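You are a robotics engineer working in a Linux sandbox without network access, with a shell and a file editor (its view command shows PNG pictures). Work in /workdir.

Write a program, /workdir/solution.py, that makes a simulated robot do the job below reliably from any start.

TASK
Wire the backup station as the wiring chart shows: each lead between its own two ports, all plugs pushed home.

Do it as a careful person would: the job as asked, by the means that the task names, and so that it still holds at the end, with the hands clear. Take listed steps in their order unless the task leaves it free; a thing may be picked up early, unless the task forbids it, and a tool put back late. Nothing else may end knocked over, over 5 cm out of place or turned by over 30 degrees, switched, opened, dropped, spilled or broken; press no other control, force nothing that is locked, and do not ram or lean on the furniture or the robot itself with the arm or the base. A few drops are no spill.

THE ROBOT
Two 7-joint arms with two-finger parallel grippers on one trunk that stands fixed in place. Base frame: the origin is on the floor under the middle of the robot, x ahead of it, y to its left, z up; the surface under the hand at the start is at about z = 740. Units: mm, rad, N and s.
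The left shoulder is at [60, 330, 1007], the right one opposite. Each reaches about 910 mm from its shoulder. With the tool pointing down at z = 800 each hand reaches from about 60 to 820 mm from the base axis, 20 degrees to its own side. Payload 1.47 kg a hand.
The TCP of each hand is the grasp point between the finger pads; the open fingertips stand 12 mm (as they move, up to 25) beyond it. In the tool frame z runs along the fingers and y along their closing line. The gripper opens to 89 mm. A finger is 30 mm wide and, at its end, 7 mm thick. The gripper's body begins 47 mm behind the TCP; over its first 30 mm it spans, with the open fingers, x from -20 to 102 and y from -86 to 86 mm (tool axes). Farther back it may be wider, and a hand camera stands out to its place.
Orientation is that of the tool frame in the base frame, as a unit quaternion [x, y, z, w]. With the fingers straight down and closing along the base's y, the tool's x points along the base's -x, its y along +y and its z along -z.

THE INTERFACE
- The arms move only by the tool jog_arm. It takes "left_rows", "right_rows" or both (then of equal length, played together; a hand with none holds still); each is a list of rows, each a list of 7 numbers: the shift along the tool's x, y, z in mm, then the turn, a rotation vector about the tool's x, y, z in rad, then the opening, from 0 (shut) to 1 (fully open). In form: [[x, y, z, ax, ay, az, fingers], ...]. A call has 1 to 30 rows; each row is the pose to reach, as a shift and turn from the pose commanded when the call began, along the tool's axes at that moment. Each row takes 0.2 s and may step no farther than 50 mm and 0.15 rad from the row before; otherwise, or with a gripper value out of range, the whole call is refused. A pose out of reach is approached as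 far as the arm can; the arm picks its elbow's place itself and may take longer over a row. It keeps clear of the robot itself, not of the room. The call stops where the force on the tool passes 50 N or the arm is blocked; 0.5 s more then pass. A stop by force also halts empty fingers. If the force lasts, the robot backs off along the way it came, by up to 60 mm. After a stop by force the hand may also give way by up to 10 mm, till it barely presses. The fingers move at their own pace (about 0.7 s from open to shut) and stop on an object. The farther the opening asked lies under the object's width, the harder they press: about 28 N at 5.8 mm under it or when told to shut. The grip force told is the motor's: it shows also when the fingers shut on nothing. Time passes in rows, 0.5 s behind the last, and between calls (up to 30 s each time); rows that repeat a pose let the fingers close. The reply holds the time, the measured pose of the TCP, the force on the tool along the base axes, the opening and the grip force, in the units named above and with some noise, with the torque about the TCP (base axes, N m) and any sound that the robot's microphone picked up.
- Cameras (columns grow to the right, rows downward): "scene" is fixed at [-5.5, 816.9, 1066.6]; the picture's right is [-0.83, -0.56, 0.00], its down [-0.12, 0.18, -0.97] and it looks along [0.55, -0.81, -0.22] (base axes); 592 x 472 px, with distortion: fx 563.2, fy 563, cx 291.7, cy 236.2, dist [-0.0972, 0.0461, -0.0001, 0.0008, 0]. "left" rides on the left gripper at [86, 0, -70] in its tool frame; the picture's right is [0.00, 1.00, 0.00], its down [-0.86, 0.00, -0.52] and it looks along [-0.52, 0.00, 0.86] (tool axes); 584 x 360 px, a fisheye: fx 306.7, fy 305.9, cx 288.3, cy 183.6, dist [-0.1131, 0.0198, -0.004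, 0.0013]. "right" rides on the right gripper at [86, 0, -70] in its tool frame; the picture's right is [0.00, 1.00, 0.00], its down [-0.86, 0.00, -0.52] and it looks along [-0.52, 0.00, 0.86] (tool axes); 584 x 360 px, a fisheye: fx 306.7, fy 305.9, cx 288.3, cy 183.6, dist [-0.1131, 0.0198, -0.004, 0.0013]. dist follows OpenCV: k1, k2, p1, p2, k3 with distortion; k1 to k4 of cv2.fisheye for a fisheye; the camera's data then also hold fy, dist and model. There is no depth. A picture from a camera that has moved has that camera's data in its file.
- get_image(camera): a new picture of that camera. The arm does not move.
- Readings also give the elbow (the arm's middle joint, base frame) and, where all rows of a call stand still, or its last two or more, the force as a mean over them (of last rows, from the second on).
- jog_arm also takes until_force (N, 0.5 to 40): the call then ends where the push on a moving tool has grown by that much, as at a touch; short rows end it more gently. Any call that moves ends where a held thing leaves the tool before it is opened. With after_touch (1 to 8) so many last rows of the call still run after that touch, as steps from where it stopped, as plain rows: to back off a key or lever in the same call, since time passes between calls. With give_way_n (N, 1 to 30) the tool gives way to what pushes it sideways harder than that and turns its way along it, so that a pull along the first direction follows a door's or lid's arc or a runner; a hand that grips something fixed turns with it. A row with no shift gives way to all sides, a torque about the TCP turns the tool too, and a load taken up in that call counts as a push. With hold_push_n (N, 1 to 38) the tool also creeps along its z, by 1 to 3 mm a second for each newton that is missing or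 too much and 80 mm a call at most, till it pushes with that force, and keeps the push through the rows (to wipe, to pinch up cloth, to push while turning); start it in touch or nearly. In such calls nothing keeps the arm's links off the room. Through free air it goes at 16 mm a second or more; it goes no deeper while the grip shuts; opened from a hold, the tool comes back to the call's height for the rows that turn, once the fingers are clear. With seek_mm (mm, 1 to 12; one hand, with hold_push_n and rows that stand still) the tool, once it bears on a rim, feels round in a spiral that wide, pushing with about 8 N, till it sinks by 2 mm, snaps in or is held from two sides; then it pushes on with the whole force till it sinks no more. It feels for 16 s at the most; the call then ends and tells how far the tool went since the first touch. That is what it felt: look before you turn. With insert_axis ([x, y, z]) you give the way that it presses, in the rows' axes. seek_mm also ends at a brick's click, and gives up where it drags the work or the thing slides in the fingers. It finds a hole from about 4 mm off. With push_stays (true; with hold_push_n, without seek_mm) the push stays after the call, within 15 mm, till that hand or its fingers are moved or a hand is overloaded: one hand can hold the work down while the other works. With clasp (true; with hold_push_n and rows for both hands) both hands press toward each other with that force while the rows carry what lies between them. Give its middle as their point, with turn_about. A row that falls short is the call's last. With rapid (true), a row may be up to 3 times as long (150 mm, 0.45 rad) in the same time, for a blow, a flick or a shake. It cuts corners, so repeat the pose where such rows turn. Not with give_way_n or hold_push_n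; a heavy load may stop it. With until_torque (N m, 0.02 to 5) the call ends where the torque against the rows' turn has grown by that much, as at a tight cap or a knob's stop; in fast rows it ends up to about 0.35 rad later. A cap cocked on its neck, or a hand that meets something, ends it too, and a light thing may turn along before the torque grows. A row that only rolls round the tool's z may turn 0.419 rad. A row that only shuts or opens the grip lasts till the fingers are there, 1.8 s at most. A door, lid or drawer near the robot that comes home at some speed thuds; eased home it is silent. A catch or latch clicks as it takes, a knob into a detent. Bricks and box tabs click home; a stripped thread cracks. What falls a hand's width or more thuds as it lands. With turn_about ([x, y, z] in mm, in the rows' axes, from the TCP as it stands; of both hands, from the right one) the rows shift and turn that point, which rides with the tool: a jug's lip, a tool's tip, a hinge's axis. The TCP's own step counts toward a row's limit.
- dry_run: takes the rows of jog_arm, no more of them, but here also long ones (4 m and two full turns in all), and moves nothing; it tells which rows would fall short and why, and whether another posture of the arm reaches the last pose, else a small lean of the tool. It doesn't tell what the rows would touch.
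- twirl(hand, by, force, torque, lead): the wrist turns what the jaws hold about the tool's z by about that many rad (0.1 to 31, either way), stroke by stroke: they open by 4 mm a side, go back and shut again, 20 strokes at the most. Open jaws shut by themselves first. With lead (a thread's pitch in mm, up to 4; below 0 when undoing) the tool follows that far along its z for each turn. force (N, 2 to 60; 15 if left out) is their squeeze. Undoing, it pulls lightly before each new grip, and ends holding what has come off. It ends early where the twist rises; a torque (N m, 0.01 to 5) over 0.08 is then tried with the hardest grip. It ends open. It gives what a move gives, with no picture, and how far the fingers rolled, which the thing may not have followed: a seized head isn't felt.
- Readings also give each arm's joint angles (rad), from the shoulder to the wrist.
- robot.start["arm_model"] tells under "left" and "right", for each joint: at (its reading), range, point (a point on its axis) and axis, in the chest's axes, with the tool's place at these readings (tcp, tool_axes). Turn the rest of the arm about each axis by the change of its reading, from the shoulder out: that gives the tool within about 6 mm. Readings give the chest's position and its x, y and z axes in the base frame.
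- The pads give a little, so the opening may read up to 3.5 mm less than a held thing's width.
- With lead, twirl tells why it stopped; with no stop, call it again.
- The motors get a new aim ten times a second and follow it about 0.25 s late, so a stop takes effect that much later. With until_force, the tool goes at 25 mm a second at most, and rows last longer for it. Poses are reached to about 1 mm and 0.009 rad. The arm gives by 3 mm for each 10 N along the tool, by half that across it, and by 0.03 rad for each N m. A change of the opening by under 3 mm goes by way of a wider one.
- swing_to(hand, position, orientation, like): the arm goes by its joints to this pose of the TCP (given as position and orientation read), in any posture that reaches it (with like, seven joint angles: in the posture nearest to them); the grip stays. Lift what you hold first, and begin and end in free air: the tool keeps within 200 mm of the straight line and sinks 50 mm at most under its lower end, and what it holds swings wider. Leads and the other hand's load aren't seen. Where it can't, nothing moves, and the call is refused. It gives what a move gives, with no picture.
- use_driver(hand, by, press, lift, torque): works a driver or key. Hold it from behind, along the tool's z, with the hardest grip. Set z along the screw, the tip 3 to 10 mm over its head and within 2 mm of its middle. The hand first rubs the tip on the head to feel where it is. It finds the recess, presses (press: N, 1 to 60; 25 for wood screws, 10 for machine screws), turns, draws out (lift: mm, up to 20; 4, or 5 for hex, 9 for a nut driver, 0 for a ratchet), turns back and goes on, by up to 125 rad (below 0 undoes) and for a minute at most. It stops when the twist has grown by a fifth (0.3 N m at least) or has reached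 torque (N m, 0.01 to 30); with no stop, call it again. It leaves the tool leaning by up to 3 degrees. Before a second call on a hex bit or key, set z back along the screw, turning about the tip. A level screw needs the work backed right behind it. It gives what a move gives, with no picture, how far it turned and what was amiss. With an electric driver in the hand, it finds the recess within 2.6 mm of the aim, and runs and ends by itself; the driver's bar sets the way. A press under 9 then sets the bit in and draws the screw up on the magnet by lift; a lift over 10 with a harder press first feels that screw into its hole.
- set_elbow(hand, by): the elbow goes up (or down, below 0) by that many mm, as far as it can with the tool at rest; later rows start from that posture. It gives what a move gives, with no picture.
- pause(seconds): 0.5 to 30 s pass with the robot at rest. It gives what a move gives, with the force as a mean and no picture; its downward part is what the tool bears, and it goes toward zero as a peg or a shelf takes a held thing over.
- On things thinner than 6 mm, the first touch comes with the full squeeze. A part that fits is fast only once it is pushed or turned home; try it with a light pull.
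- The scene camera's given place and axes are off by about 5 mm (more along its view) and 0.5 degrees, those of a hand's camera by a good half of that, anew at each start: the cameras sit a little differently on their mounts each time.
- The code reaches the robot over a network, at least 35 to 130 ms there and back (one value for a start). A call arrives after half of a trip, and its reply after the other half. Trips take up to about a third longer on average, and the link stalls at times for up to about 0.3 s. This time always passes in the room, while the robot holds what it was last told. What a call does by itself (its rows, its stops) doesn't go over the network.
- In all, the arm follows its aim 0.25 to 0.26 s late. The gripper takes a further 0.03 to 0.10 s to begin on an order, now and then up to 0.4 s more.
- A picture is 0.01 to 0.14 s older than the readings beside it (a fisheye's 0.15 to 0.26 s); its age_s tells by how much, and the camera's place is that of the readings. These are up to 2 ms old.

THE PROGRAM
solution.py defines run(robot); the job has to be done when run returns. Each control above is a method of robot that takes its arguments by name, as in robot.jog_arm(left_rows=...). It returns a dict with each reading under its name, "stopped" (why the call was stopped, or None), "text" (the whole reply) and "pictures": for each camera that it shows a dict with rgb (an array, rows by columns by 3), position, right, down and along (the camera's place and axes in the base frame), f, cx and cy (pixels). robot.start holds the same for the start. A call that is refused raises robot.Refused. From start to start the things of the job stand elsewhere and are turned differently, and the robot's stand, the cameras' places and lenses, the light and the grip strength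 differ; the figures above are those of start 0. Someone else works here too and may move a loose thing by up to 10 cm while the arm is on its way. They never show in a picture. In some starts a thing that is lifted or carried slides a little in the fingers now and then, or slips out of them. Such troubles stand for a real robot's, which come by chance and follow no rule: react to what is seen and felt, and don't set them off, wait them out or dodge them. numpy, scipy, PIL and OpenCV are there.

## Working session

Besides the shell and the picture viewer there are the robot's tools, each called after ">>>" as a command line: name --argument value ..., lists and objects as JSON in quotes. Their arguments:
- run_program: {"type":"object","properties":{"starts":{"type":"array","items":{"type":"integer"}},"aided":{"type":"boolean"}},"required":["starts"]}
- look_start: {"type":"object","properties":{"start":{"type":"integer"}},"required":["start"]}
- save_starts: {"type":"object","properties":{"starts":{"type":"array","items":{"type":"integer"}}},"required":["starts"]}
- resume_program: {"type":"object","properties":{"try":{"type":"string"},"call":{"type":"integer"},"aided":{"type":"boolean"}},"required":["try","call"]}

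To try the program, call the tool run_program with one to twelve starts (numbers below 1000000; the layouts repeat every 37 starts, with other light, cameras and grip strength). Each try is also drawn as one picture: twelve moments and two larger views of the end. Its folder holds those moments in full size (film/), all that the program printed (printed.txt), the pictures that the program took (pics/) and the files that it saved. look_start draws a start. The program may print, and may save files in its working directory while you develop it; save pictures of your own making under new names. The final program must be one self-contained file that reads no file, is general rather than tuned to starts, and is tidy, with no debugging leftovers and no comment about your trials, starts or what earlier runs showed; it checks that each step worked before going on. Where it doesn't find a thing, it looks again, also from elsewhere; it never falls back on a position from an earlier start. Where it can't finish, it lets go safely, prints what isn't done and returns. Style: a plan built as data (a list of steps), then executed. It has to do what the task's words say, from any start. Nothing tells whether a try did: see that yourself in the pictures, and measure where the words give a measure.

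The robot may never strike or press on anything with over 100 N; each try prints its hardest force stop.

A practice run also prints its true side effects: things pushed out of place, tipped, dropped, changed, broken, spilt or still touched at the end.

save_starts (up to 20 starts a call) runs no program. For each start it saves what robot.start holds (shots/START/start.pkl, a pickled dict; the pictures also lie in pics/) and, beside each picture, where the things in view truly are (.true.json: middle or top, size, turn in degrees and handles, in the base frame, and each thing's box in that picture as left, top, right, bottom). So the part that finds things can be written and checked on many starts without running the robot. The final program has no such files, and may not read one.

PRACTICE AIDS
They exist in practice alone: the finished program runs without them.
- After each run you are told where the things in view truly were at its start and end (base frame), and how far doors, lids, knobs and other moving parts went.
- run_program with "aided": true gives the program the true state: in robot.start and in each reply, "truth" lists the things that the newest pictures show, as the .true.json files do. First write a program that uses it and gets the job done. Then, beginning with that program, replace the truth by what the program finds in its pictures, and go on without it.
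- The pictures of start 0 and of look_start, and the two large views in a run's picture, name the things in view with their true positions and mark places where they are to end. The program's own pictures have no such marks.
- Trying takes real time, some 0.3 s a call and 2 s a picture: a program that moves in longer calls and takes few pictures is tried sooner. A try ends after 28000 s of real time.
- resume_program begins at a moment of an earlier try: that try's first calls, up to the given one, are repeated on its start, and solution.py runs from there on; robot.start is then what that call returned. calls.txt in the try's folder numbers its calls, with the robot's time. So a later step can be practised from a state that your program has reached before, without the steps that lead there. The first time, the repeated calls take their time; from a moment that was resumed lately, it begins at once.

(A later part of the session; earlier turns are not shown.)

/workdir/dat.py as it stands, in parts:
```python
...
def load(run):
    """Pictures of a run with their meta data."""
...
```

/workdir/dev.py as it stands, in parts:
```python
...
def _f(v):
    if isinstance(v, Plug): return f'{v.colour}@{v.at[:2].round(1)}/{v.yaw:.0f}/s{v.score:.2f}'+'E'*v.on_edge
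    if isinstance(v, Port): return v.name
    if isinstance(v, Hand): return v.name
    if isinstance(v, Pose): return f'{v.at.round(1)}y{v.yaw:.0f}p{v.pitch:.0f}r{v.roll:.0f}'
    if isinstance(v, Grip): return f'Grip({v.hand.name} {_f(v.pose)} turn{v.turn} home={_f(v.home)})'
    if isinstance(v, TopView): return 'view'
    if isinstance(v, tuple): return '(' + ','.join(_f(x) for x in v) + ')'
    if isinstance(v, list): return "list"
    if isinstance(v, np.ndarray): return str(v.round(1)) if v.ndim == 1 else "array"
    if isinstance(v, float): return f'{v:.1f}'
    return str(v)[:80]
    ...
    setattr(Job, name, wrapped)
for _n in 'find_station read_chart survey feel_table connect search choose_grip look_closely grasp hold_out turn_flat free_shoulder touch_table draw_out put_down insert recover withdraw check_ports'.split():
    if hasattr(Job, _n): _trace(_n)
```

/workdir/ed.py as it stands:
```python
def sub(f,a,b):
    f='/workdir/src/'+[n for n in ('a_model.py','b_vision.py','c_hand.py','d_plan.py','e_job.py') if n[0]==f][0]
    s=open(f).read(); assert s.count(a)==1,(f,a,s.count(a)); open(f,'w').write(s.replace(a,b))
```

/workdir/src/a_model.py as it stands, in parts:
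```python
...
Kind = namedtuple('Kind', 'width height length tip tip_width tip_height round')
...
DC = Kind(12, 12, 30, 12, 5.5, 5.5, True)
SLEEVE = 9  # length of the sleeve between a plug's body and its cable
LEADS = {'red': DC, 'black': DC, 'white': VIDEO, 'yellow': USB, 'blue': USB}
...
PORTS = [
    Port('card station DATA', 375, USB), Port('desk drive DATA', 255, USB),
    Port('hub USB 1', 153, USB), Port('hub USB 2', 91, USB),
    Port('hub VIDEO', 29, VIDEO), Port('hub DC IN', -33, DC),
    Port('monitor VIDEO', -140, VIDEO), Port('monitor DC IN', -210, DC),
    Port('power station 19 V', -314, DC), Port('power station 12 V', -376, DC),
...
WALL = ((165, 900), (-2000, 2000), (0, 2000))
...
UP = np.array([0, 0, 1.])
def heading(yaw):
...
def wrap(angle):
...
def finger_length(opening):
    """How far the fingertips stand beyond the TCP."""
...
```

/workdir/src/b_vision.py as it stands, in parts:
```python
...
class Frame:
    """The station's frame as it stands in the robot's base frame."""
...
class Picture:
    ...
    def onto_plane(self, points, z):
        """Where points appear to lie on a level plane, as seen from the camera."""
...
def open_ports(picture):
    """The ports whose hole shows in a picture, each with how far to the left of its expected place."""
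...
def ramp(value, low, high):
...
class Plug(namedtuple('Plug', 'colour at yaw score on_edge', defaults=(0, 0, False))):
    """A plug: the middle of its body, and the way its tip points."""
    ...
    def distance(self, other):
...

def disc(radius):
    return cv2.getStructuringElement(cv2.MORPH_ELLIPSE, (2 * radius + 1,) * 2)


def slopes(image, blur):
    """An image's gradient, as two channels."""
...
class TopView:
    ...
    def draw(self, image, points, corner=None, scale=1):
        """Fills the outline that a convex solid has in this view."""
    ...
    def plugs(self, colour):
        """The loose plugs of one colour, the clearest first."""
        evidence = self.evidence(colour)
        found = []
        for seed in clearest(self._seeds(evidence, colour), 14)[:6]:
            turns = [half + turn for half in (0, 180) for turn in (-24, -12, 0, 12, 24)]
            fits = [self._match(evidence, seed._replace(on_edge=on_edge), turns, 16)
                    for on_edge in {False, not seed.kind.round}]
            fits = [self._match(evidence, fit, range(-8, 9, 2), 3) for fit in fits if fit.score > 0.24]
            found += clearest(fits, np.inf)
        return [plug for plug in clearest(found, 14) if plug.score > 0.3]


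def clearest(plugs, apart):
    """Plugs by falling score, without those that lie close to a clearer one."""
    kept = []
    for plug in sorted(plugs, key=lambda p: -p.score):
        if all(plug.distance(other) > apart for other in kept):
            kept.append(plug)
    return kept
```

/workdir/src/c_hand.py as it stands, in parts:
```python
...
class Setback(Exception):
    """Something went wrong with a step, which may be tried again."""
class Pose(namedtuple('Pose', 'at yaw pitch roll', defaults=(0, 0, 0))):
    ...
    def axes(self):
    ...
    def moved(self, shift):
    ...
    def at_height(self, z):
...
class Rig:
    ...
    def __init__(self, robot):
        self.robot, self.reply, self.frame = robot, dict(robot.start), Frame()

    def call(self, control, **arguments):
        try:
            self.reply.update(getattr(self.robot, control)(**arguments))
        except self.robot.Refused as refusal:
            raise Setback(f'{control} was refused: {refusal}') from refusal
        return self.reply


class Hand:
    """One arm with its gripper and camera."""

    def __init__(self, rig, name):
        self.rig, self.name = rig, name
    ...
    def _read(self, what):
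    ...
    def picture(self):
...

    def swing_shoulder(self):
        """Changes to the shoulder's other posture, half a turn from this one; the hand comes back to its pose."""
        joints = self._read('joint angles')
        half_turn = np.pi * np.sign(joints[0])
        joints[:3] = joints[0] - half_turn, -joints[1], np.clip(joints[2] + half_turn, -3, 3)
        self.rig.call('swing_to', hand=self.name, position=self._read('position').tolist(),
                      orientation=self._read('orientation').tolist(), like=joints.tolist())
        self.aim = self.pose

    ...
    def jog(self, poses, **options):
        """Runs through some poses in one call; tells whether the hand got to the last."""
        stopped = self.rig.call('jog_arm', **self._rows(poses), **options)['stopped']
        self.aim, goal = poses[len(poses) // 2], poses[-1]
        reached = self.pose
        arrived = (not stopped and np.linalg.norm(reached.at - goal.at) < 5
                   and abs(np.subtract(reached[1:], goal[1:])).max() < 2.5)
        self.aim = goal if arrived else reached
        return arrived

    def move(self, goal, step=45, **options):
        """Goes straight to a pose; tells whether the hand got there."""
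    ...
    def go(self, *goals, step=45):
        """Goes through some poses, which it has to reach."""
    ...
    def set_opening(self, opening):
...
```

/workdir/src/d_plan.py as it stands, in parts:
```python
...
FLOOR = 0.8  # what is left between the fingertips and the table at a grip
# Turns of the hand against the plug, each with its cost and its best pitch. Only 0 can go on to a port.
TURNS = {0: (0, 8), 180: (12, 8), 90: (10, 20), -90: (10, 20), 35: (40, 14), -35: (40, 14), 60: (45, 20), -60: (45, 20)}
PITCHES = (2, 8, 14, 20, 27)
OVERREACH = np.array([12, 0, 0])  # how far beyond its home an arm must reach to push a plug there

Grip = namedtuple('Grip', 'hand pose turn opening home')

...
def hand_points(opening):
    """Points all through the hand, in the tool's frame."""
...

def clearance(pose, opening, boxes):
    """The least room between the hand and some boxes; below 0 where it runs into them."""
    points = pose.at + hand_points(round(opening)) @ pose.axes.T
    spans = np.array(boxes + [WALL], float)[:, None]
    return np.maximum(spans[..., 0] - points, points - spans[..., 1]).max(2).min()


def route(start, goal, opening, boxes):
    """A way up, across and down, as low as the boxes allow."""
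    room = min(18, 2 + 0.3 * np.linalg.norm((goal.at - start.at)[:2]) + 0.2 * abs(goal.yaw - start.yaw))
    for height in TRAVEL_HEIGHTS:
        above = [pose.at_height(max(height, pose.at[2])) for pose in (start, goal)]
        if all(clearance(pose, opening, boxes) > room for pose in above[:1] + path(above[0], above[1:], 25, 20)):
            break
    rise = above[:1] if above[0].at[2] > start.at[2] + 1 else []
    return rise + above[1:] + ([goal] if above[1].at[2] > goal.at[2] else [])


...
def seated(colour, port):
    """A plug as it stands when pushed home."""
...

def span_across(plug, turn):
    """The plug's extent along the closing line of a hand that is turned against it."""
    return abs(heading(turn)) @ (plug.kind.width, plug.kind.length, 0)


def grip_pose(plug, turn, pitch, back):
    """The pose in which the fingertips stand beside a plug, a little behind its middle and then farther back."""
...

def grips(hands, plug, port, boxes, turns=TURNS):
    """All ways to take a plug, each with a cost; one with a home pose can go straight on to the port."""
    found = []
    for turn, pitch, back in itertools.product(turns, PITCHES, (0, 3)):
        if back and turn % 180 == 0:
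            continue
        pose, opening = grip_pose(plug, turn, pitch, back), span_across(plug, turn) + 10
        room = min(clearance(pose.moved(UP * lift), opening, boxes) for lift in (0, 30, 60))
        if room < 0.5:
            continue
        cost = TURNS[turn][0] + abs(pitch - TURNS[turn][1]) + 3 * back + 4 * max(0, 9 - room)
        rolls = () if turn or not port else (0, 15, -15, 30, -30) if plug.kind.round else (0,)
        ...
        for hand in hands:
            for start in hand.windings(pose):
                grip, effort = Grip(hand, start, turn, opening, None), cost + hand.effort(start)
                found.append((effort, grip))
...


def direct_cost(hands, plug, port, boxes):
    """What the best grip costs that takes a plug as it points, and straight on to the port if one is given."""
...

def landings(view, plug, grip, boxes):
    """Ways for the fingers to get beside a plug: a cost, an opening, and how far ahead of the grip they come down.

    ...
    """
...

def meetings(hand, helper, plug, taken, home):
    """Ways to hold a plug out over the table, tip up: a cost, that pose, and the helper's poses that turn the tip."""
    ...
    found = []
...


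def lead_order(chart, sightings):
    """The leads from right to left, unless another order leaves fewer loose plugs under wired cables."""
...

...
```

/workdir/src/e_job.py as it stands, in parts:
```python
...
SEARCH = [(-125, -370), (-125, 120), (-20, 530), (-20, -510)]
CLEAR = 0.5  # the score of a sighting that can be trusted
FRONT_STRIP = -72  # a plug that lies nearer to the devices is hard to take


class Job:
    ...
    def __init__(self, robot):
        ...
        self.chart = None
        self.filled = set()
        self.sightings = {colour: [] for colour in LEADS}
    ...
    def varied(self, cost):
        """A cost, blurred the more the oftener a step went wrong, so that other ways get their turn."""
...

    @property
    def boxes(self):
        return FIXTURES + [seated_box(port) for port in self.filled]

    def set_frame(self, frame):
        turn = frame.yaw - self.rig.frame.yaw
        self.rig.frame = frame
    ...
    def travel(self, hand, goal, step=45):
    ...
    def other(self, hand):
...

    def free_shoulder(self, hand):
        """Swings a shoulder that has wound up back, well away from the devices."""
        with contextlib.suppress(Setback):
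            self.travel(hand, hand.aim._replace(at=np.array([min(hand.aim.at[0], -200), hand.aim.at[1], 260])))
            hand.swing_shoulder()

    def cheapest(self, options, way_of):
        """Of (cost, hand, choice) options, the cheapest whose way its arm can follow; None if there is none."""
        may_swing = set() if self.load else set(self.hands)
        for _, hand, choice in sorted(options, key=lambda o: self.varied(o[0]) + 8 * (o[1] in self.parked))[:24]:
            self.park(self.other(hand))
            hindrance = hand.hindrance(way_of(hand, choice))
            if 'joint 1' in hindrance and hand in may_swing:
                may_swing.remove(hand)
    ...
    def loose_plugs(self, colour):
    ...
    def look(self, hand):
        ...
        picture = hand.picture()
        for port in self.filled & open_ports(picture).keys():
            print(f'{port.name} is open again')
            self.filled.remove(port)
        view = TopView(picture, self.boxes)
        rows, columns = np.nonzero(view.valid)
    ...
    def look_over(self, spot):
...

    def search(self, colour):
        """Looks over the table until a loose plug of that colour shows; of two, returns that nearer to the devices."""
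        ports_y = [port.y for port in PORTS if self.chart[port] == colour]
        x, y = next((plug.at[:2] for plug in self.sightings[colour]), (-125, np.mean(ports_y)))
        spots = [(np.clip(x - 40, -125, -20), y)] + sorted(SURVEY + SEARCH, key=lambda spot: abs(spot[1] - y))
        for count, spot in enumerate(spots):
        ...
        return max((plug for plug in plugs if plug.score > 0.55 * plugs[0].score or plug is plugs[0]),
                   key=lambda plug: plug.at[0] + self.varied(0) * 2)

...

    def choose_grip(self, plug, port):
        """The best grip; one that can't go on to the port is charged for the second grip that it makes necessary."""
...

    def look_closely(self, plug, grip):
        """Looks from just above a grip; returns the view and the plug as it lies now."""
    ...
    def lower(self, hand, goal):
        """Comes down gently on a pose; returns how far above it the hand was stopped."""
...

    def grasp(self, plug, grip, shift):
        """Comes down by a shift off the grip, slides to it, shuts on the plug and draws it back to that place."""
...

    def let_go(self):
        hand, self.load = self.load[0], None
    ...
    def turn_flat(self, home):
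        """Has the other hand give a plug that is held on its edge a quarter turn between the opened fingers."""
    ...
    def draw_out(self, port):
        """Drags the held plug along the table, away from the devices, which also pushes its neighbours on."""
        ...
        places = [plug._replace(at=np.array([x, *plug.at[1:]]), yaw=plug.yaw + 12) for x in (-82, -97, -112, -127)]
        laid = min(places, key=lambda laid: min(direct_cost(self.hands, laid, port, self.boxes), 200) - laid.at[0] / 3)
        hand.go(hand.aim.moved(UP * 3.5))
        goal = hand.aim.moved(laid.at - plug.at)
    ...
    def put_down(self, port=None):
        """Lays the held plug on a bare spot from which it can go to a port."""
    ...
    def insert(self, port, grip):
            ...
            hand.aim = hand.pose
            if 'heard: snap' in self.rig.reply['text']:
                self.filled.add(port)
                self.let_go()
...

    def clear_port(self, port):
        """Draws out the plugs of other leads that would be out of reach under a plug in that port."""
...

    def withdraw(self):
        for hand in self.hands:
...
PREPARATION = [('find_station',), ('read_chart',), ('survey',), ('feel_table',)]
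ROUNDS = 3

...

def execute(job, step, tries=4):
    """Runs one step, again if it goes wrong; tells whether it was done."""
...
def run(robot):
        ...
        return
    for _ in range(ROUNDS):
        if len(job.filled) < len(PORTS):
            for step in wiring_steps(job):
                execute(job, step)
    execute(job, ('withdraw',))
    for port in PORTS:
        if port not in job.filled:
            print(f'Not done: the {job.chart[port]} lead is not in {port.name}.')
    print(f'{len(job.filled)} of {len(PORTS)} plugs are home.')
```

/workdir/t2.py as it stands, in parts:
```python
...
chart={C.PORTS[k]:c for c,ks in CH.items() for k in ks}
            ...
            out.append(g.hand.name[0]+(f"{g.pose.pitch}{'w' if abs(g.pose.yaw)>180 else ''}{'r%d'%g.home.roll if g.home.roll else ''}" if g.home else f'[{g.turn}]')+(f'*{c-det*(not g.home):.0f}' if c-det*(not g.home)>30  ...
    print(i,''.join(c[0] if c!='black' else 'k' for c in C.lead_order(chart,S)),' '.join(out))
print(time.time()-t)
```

```bash
cd /workdir && cp -r src src_013 && python - <<'E'
from ed import sub
def between(f,a,b,new):
    f='src/'+[n for n in ('a_model.py','b_vision.py','c_hand.py','d_plan.py','e_job.py') if n[0]==f][0]
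    s=open(f).read();i=s.index(a);j=s.index(b,i) if b else len(s);open(f,'w').write(s[:i]+new+s[j:])
# ---- vision
sub('b','''def disc(radius):''','''class Strand(Plug):
    """A short piece of a lead's cable, to be gripped like a plug."""

    kind = CABLE


def disc(radius):''')
sub('a','''SLEEVE = 9''','''CABLE = Kind(3.5, 3.5, 30, 0, 3.5, 3.5, True)  # as the fingers read it
SLEEVE = 9''')
sub('b','''        return [plug for plug in clearest(found, 14) if plug.score > 0.3]
''','''        return [plug for plug in clearest(found, 14) if plug.score > 0.3]

    def strands(self, colour):
        """Pieces of one lead's cable that lie straight and single, the straightest first."""
        ridge, bulk = (cv2.GaussianBlur(self.maps[colour], (0, 0), blur) for blur in (1.5, 4))
        dx, dy = np.moveaxis(slopes(self.maps[colour], 1), -1, 0)
        grain = cv2.GaussianBlur(np.dstack([dy * dy - dx * dx, -2 * dx * dy, dx * dx + dy * dy]), (0, 0), 7)
        cells = np.argwhere((ridge > 0.4) & (ridge == cv2.dilate(ridge, disc(2))) & (bulk < 0.6))
        places = self.picture.onto_plane(np.c_[cells + self.corner, np.full(len(cells), self.PLANE)], 2)
        found = [Strand(colour, np.append(place, 2), np.degrees(np.arctan2(sine, cosine)) / 2, np.hypot(sine, cosine) / force)
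                 for place, (cosine, sine, force) in zip(places, grain[tuple(cells.T)])]
        return [strand for strand in clearest(found, 10) if strand.score > 0.75]
''')
# ---- hand
sub('c','''        self.robot, self.reply, self.frame = robot, dict(robot.start), Frame()
''','''        self.robot, self.reply, self.frame = robot, dict(robot.start), Frame()
        self.pops = []  # where a hand was when a plug was heard to leave a port, till that port is known
''')
sub('c','''        return self.reply


class Hand:''','''        return self.reply

    def heard(self, sound):
        return any(line.startswith('heard') and sound in line for line in self.reply['text'].splitlines())


class Hand:''')
sub('c','''        self.aim = goal if arrived else reached
''','''        self.aim = goal if arrived else reached
        if self.rig.heard('pop'):
            self.rig.pops.append(reached.at)
''')
sub('c','''    def swing_shoulder(self):''','''    @property
    def wound_up(self):
        joints = self._read('joint angles')
        return abs(joints[0] - joints[2]) > 4

    def swing_shoulder(self):''')
# ---- plan
sub('d','''# Turns of the hand''','''ROOM = 3.5  # and between the hand and the devices
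FRONT_STRIP = -72  # a plug that lies nearer to the devices is hard to take
# Turns of the hand''')
sub('e','''FRONT_STRIP = -72  # a plug that lies nearer to the devices is hard to take
''','')
sub('d',"'hand pose turn opening home'","'hand pose turn opening shift home'")
between('d','def clearance','def route','''def clearance(pose, opening, boxes):
    """The least room between the hand and some boxes, up to 25 mm; below 0 where it runs into them."""
    points = pose.at + hand_points(round(opening)) @ pose.axes.T
    spans = np.array(boxes + [WALL], float)
    spans = spans[np.maximum(spans[..., 0] - points.max(0), points.min(0) - spans[..., 1]).max(1) < 25, None]
    return np.maximum(spans[..., 0] - points, points - spans[..., 1]).max(2).min(initial=25)


def room_to_grip(pose, opening, boxes):
    """The least room that the hand has as it comes down on a pose and shuts there."""
    return min(clearance(pose.moved(UP * lift), width, boxes)
               for lift, width in ((60, opening), (30, opening), (0, opening), (0, 0)))


''')
sub('d','''def span_across''','''def in_front_of(port, plug):
    """Whether a loose plug would be hard to take once that port is filled."""
    aside = abs(plug.at[1] - port.y)
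    return plug.at[0] > FRONT_STRIP and aside < 75 or plug.at[0] > -100 and aside < 32


def span_across''')
between('d','def grips(hands','        rolls = ','''def grips(hands, plug, port, boxes, turns=TURNS, landing=lambda pose, turn, opening: (0, opening, 0)):
    """All ways to take a plug, each with a cost; one with a home pose can go straight on to the port."""
    found = []
    for turn, pitch, back in itertools.product(turns, PITCHES, (0, 3)):
        pose, opening = grip_pose(plug, turn, pitch, back), span_across(plug, turn) + 10
        if back and turn % 180 == 0 or (room := room_to_grip(pose, opening, boxes)) < ROOM:
            continue
        cost, *way_down = landing(pose, turn, opening)
        cost += TURNS[turn][0] + abs(pitch - TURNS[turn][1]) + 3 * back + 4 * max(0, 9 - room)
''')
sub('d','Grip(hand, start, turn, opening, None)','Grip(hand, start, turn, *way_down, None)')
between('d','def landings','def meetings','''class Landing:
    """Finds how the fingers best get down beside a plug, among the things that a view shows round it.

    They may come down ahead of the grip or behind it and slide along the plug, which pushes away a cable across it.
    """

    def __init__(self, view, plug, wired, boxes, varied):
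        self.corner, self.boxes, self.varied = view.corner, boxes, varied
        itself = np.zeros(view.valid.shape, np.uint8)
        for points in plug.parts:
            view.draw(itself, points)
        around = 1 - cv2.dilate(itself, disc(2))
        x, y = np.indices(around.shape) + view.corner[:, None, None]
        hanging = sum(view.maps[colour] * (x > -120) * (abs(y - port.y) < 50) for port, colour in wired.items())
        self.clutter = (view.clutter + 2 * hanging) * around
        self.own_cable = ramp(view.maps[plug.colour], 0.3, 0.9) * around

    def __call__(self, pose, turn, opening):
        """A cost, an opening, and how far ahead of the grip the fingers come down."""
        middle = (pose.at + pose.axes[:, 2] * finger_length(20))[:2] - self.corner
        ahead, aside = heading(pose.yaw), heading(pose.yaw + 90)

        def under_fingers(image, width, first, last):
            across = np.arange(width / 2 - 1.5, width / 2 + 8)
            along, across = np.meshgrid(np.arange(first, last), np.r_[across, -across])
            cells = middle + along[..., None] * ahead[:2] + across[..., None] * aside[:2]
            return map_coordinates(image, cells.T, order=1).sum()

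        found = []
        for wider, shift in itertools.product((0, -3, 6, 14), (0,) if turn % 180 else range(-70, 71, 10)):
            width = opening + wider
            cost = under_fingers(self.clutter, width, shift - 16, shift + 21) + 0.6 * abs(wider)
            if shift:
                dragged = under_fingers(self.own_cable, width, min(shift, 0) - 16, max(shift, 0) + 16)
                cost += 25 + abs(shift) / 5 + dragged / 3
            found.append((self.varied(cost), cost, width, shift))
        return next((0.4 * cost, width, shift) for _, cost, width, shift in sorted(found)
                    if all(room_to_grip(pose.moved(along * ahead), width, self.boxes) >= ROOM
                           for along in {0, shift / 2, shift}))


''')
between('d','def lead_order',None,'''def next_lead(chart, loose):
    """The rightmost of some leads with their loose plugs, unless another order leaves fewer plugs under wired cables."""
    ports = {colour: [port for port in PORTS if chart[port] == colour] for colour in loose}
    middles = {colour: np.mean([port.y for port in ports[colour]]) for colour in loose}

    def covered(wired, plug):
        cable = np.vstack([np.linspace((-30, port.y), (-230, middles[wired] - 15), 30) for port in ports[wired]])
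        gap = np.linalg.norm(cable - (plug.at - 6 * heading(plug.yaw))[:2], axis=1).min()
        return 1 - ramp(gap, 20, 55) + 0.5 * any(in_front_of(port, plug) for port in ports[wired])

    costs = {(first, later): sum(covered(first, plug) for plug in loose[later]) + 0.2 * (middles[first] > middles[later])
             for first, later in itertools.permutations(loose, 2)}
    orders = itertools.permutations(loose)
    return min(orders, key=lambda order: sum(map(costs.get, itertools.combinations(order, 2))))[0]
''')
# ---- job
sub('e','self.filled = set()','self.filled = {}  # the ports whose plug is home, each with the grip that brought it')
between('e','    def free_shoulder','    def cheapest','''    def free_shoulder(self, hand):
        """Swings a shoulder that has wound up back, well away from the devices."""
        self.parked.discard(hand)
        hand.move(hand.aim.at_height(260))
        hand.move(hand.aim.moved([min(0, -200 - hand.aim.at[0]), 0, 0]))
        if hand.aim.at[0] < -150 and hand.aim.at[2] > 210:
            with contextlib.suppress(Setback):
                hand.swing_shoulder()

''')
sub('e',"if 'joint 1' in hindrance and hand in may_swing:","if ('joint 1' in hindrance or hand.wound_up) and hand in may_swing:")
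sub('e','''        for port in self.filled & open_ports(picture).keys():
            print(f'{port.name} is open again')
            self.filled.remove(port)
''','''        for port in self.filled.keys() & open_ports(picture).keys():
            print(f'{port.name} is open again')
            del self.filled[port], self.rig.pops[-1:]
''')
sub('e','''    def search(self, colour):
        """Looks over the table until a loose plug of that colour shows; of two, returns that nearer to the devices."""
        ports_y = [port.y for port in PORTS if self.chart[port] == colour]
        x, y = next((plug.at[:2] for plug in self.sightings[colour]), (-125, np.mean(ports_y)))
''','''    def search(self, port):
        """Looks over the table until a loose plug for a port shows; of two, returns that which is more in the way."""
        colour = self.chart[port]
        x, y = next((plug.at[:2] for plug in self.sightings[colour]), (-125, port.y))
''')
sub('e','key=lambda plug: plug.at[0] + self.varied(0) * 2)','key=lambda plug: plug.at[0] + 100 * in_front_of(port, plug) + 2 * self.varied(0))')
between('e','    def choose_grip','    def look_closely','''    def choose_grip(self, plug, port, view=None, **choices):
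        """The best grip; one that can't go on to the port is charged for the second grip that it makes necessary."""
        def way_of(hand, grip):
            way = route(hand.aim, grip.pose, grip.opening, self.boxes)
            if grip.home:
                way += [grip.pose.at_height(95), grip.home.moved([-45, 0, 35]), grip.home.moved(OVERREACH)]
            return way

        if view:
            wired = {port: self.chart[port] for port in self.filled}
            choices['landing'] = Landing(view, plug, wired, self.boxes, self.varied)
        handy = plug._replace(at=np.array([-150, port.y if port else 0, plug.at[2]]), yaw=0)
        detour = 50 + min(direct_cost(self.hands, handy, port, self.boxes), 100)
        _, grip = self.cheapest([(cost + detour * (not grip.home), grip.hand, grip)
                                 for cost, grip in grips(self.hands, plug, port, self.boxes, **choices)], way_of)
        if not grip:
            raise Setback(f'no grip reaches the {plug.colour} plug')
        return grip

''')
between('e','    def grasp','    def let_go','''    def grasp(self, plug, grip):
        """Comes down by its shift off a grip, slides to it, shuts on the plug and draws it back to that place.

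        Returns whether the fingers got low enough for a firm hold.
        """
        hand, off = grip.hand, grip.shift * heading(grip.pose.yaw)
        hand.opening = grip.opening
        self.travel(hand, grip.pose.moved(off + UP * 17))
        if self.lower(hand, grip.pose.moved(off)) > 6 + 2 * plug.rise:
            raise Setback(f'a finger came down on something beside the {plug.colour} plug')
        if grip.shift and not hand.move(grip.pose.at_height(hand.aim.at[2]), step=5, until_force=12):
            raise Setback(f'the fingers can not slide along the {plug.colour} plug')
        if grip.turn % 180 == 0 and hand.pose.at[2] > grip.pose.at[2] + 1.5:  # a finger stands on a cable
            hand.set_opening(plug.kind.width + 2)
            self.lower(hand, grip.pose)
        hand.set_opening(0)
        if grip.turn % 180 == 0 and not plug.kind.round:
            plug = plug._replace(on_edge=abs(hand.width - plug.kind.height) < 1.5)
        self.load = hand, plug._replace(yaw=hand.pose.yaw - grip.turn), hand.pose
        self.sightings[plug.colour] = [other._replace(score=0.6 * other.score) for other in self.sightings[plug.colour]
                                       if other.distance(plug) > 10]
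        width, excess = hand.width, hand.width - span_across(plug, grip.turn)
        if not (-2.5 < excess + 2 * plug.rise < 1.6 if grip.turn == 0 else -15 < excess < 4):
            if excess < 0:
                self.duds.append(plug)
            self.let_go()
            raise Setback(f'the grip on the {plug.colour} plug reads {width:.1f} mm')
        firm = hand.pose.at[2] < grip.pose.at[2] + 2.9
        if grip.shift:
            hand.go(hand.aim.moved(off + UP * 3), step=10)
        return firm

    def take(self, plug, port):
        """Looks at a plug until it lies as expected, and grasps it; returns the grip, without a home if it is weak."""
        for _ in range(3):
            expected = plug
            view, plug = self.look_closely(plug, self.choose_grip(plug, port))
            if plug.distance(expected) < 40 and abs(wrap(plug.yaw - expected.yaw)) < 30:
                break
        grip = self.choose_grip(plug, port, view)
        return grip if self.grasp(plug, grip) else grip._replace(home=None)

    def tug(self, plug):
        """Draws a plug away from the devices by its cable."""
        view = self.look_over((-90, plug.at[1]))
        strands = [strand for strand in (view.strands(plug.colour) if view else ())
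                   if -180 < strand.at[0] < FRONT_STRIP and strand.distance(plug) > 50]
        if not strands:
            raise Setback(f'the {plug.colour} cable lies nowhere free')
        strand = min(strands, key=lambda strand: self.varied(strand.distance(plug) / 3) - 60 * strand.score
                     + 30 * any(in_front_of(port, strand) for port in self.filled))
        grip = self.choose_grip(strand, None, view, turns=(0, 180))
        self.grasp(strand, grip._replace(shift=0))
        away = (strand.at - plug.at) * (1, 1, 0) - (30, 0, 0)
        grip.hand.move(grip.hand.aim.moved(UP * 4 + 80 * away / np.linalg.norm(away)), step=3, until_force=4)
        self.let_go()
        self.sightings[plug.colour] = [plug._replace(at=plug.at + away / 2, score=0.3)]

    # -------- moving the held plug

    def carry(self, goal):
        hand = self.load[0]
        width = hand.width
        hand.go(hand.aim.at_height(max(hand.aim.at[2], 80)), step=15)
        if np.linalg.norm(hand.force) > 4.5:
            raise Setback('the plug is caught')
        if hand.width > EMPTY:
            self.travel(hand, goal, step=25)
        if hand.width < EMPTY or abs(hand.width - width) > 2.5:
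            raise Setback('the plug has slipped')

''')
sub('e','''CLEAR = 0.5  # the score of a sighting that can be trusted
''','''CLEAR = 0.5  # the score of a sighting that can be trusted
EMPTY = 6  # fingers that shut farther hold no plug
''')
sub('e','''        laid = min(places, key=lambda laid: min(direct_cost(self.hands, laid, port, self.boxes), 200) - laid.at[0] / 3)
''','''        laid = min((laid for laid in places if not any(in_front_of(other, laid) for other in PORTS)),
                   key=lambda laid: min(direct_cost(self.hands, laid, port, self.boxes), 200) - laid.at[0] / 3)
''')
sub('e','''            if 'heard: snap' in self.rig.reply['text']:
                self.filled.add(port)''','''            if self.rig.heard('snap'):
                self.filled[port] = grip''')
between('e','    def clear_port','    def withdraw','''    def reseat(self, port):
        """Pulls a plug out of its port, at which it pops only if it was home, and pushes it home anew."""
        self.rig.pops.pop()
        grip, plug = self.filled.pop(port), seated(self.chart[port], port)
        self.grasp(plug, grip._replace(pose=grip.home, opening=port.kind.width + 14, shift=0))
        grip.hand.go(grip.hand.aim.moved([-25, 0, 0]), step=3)
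        self.insert(port, grip)

    def mend(self):
        """Finds out where plugs that were heard to pop have come loose, trying the nearest ports first."""
        for port in sorted(self.filled, key=lambda port: sum(abs(at[1] - port.y) for at in self.rig.pops)):
            if self.rig.pops:
                self.look_over((-90, port.y))
            if self.rig.pops and port in self.filled:
                self.reseat(port)
        self.rig.pops.clear()

    def clear_port(self, port):
        """Draws out the plugs that would be hard to take under a plug in that port."""
        for colour in LEADS:
            plugs = [plug for plug in self.loose_plugs(colour) if plug.score > 0.4 and in_front_of(port, plug)]
            for plug in plugs[colour == self.chart[port]:]:
                self.take(plug, None)
                self.draw_out(None)

    def connect(self, port):
        """Brings a loose plug of the chart's colour to a port, by way of a better place if need be."""
        for tries in range(self.setbacks, self.setbacks + 4):
            self.mend()
            plug = self.search(port)
            if plug.at[0] > FRONT_STRIP and (tries == 2 or not grips(self.hands, plug, None, self.boxes)):
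                self.tug(plug)
            elif (grip := self.take(plug, port)).home:
                if self.load[1].on_edge:
                    self.turn_flat(grip.home)
                self.insert(port, grip)
                return
            elif self.load[1].at[0] > FRONT_STRIP:
                self.draw_out(port)
            else:
                self.put_down(port)
        raise Setback(f'no grip takes the {self.chart[port]} plug to {port.name}')

    def recover(self):
        """Lays down what is held, or notes where it was lost, and gets the hands free."""
        if self.load:
            self.load[0].set_opening(0)
        if self.load and self.load[0].width > EMPTY:
            try:
                self.put_down()
            except Setback as setback:
                print(f'while laying a plug down: {setback}')
        if self.load:
            hand, plug, _ = self.load
            if hand.width > EMPTY:
                hand.move(hand.aim.at_height(28), step=4, until_force=6)
            self.sightings[plug.colour] = [Plug(plug.colour, np.append(hand.aim.at[:2], plug.kind.height / 2), score=0.3)]
            self.let_go()
        for hand in self.hands:
            if hand.aim.at[2] < 95:
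                hand.move(hand.aim.at_height(95))
            if hand.wound_up and hand not in self.parked:
                self.free_shoulder(hand)

''')
between('e','ROUNDS = 3','def execute','''CHECKS = [('mend',), ('check_ports',)]
ROUNDS = 3


def wiring_steps(job, colour):
    """The steps for the open ports of one lead, the right-hand port first."""
    ports = [port for port in reversed(PORTS) if job.chart[port] == colour and port not in job.filled]
    return [(action, port) for port in ports for action in ('clear_port', 'connect')]


''')
between('e','    for _ in range(ROUNDS):',"    execute(job, ('withdraw',))",'''    for _ in range(ROUNDS):
        waiting = list(filter(job.loose_count, LEADS))
        while waiting:
            colour = next_lead(job.chart, {colour: job.loose_plugs(colour) for colour in waiting})
            waiting.remove(colour)
            for step in wiring_steps(job, colour) + ([] if waiting else CHECKS):
                execute(job, step)
''')
E
sed -i 's/hold_out turn_flat/hold_out tug reseat turn_flat/; s/turn{v.turn} home={_f(v.home)})/turn{v.turn} home={_f(v.home)} o{v.opening:.0f}) {v.shift}/' dev.py
sed -i "s/''.join(c\[0\] if c!='black' else 'k' for c in C.lead_order(chart,S))/C.next_lead(chart,S)/" t2.py
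./mk.sh dev; python t2.py | cut -c1-100
```

```text
1369 core.py
0 black r8w l8 r8w l14 l14 l8 l8 l8 l8 l8
1 black r8w l8 r8w r14w l[-90] l8 l8 l8 l[-90] l8
2 red l[-90] l8 r8w l14 l[-90] l8 l8 l8 l8 l8
3 black r8w l8 r8w r14 l27*59 l8 l8 l8 l8 l8
4 black l[-90] l2 r8w r14w l[-90] l8 l8 l8 l8 l8
5 red r8w l8 r8w l14 l14 l8 l8 l8 l[180] l2
6 black r[-90] r8w r8w r14w l[-90] l8 l8 l8 l2 l8
7 black r8w r8w r8w r14w l[-90] l8 l8 l8 l[-90] l8
8 black r8w l8 r8w r14w l[-90] l8 l8 l8 l8 l8
9 black l14 l8 r8w l14 l[-90] l2 l8 l8 l2 l8
10 red l[-90] l8 r8w l14 l[-90] l8 l[-90] l8 l8 l8
11 black r8w l8 r8w l14 l[-90] l8 l8 l8 l[180] l[-90]
12 red l14r-15 l8 l20r-30*56 l14 l14 l8 l8 l8 l[-90] l8
13 red r[-90] r8w r8w r14w NONE r8w l8 l8 l8 l8
14 red r8w r8w r8w r14w l[-90] l8 l8 l8 l8 l8
15 black l[-90] l8 r8w l14 l[-90] l8 l8 l8 l8 l8
16 black l[-90] l8 l[-90] l14 l14 l8 l8 l8 l8 l8
17 red l[-90] l8 r8 l14 l14 l8 l8 l8 l8 l8
18 red r8w l8 r8w l14 l14 l8 l8 l8 l[-90] l8
19 black r8w r8w r8w r14w l[-90] l8 l8 l8 l8 l8
20 red r8w l8 r8w l14 l[-90] l8 l8 l8 l[-90] l8
21 black r8w r8w l[-90] r14w l[-90] l8 l8 l8 l[-90] l8
22 black r8w r8w r8w r14w l[-90] l8 l8 l8 l[-90] l8
23 red l[-90] l2 r8w r14w l14 l8 l8 l8 l[180] l[-90]
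24 red r[-90] r8w r8w r14w l[-90] r8w l8 l8 l[180] l[180]
25 red r14w r8w r8w r14w l[-90] l8 l8 l8 l[180] l8
26 red l[-90] l2 r8w r14w NONE l2 l8 l8 l[-90] l8
27 red l[-90] l2 r8 l14 l14 l8 l8 l8 l8 l8
28 black r8w l8 r8w l14 l[-90] l8 l8 l8 l8 l8
29 red r[-90] r8w r8w r14w l[-90] l8 l8 l8 l8 l8
30 black r8w l8 r8w r14w l[-90] l2 l8 l8 l[180] l8
31 red r[-90] r8w r8w r14w r14w l8 l8 l8 l[180] l[-90]
32 black r8w l2 r8w r14w r20*41 l8 l8 l8 l2 l8
33 red l[-90] l8 r8w l14 l[-90] l8 l8 l8 l14 l8
34 black r8w l2 r8 r14 l[-90] l8 l8 l8 l2 l8
35 red r8w l8 r8w r14w l[-90] l8 l8 l8 l[180] l8
36 black l[-90] r8w r8w r14w r14w r8 l8 l8 l[-90] l8
3.7596073150634766
```

```bash
cd /workdir && ls && wc -l src/*.py && cat mk.sh
```

```text
__pycache__
boxes.py
cal.pkl
chk.py
core.py
crops.py
dat.py
det.pkl
dev.py
dv.py
ed.py
ev.py
exp1.py
fing.py
geo.py
hs.py
kin.py
lay.pkl
lay.py
lg.py
m.py
mk.sh
mont.py
mot.py
pics
rowfind.py
rows.pkl
runs
shots
solution.py
src
src_013
st.py
start0
t1.py
t10.py
t11.py
t12.py
t13.py
t14.py
t15.py
t2.py
t3.py
t4.py
t5.py
t6.py
t7.py
t8.py
t9.py
top.py
tv.py
v
zs.py
   83 src/a_model.py
  384 src/b_vision.py
  172 src/c_hand.py
  191 src/d_plan.py
  539 src/e_job.py
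 1369 total
#!/bin/bash
# mk.sh final | dev
cd /workdir
cat src/a_model.py src/b_vision.py src/c_hand.py src/d_plan.py src/e_job.py > core.py
cp core.py solution.py
[ "$1" = dev ] && cat dev.py >> solution.py
python -m py_compile solution.py && wc -l core.py
```

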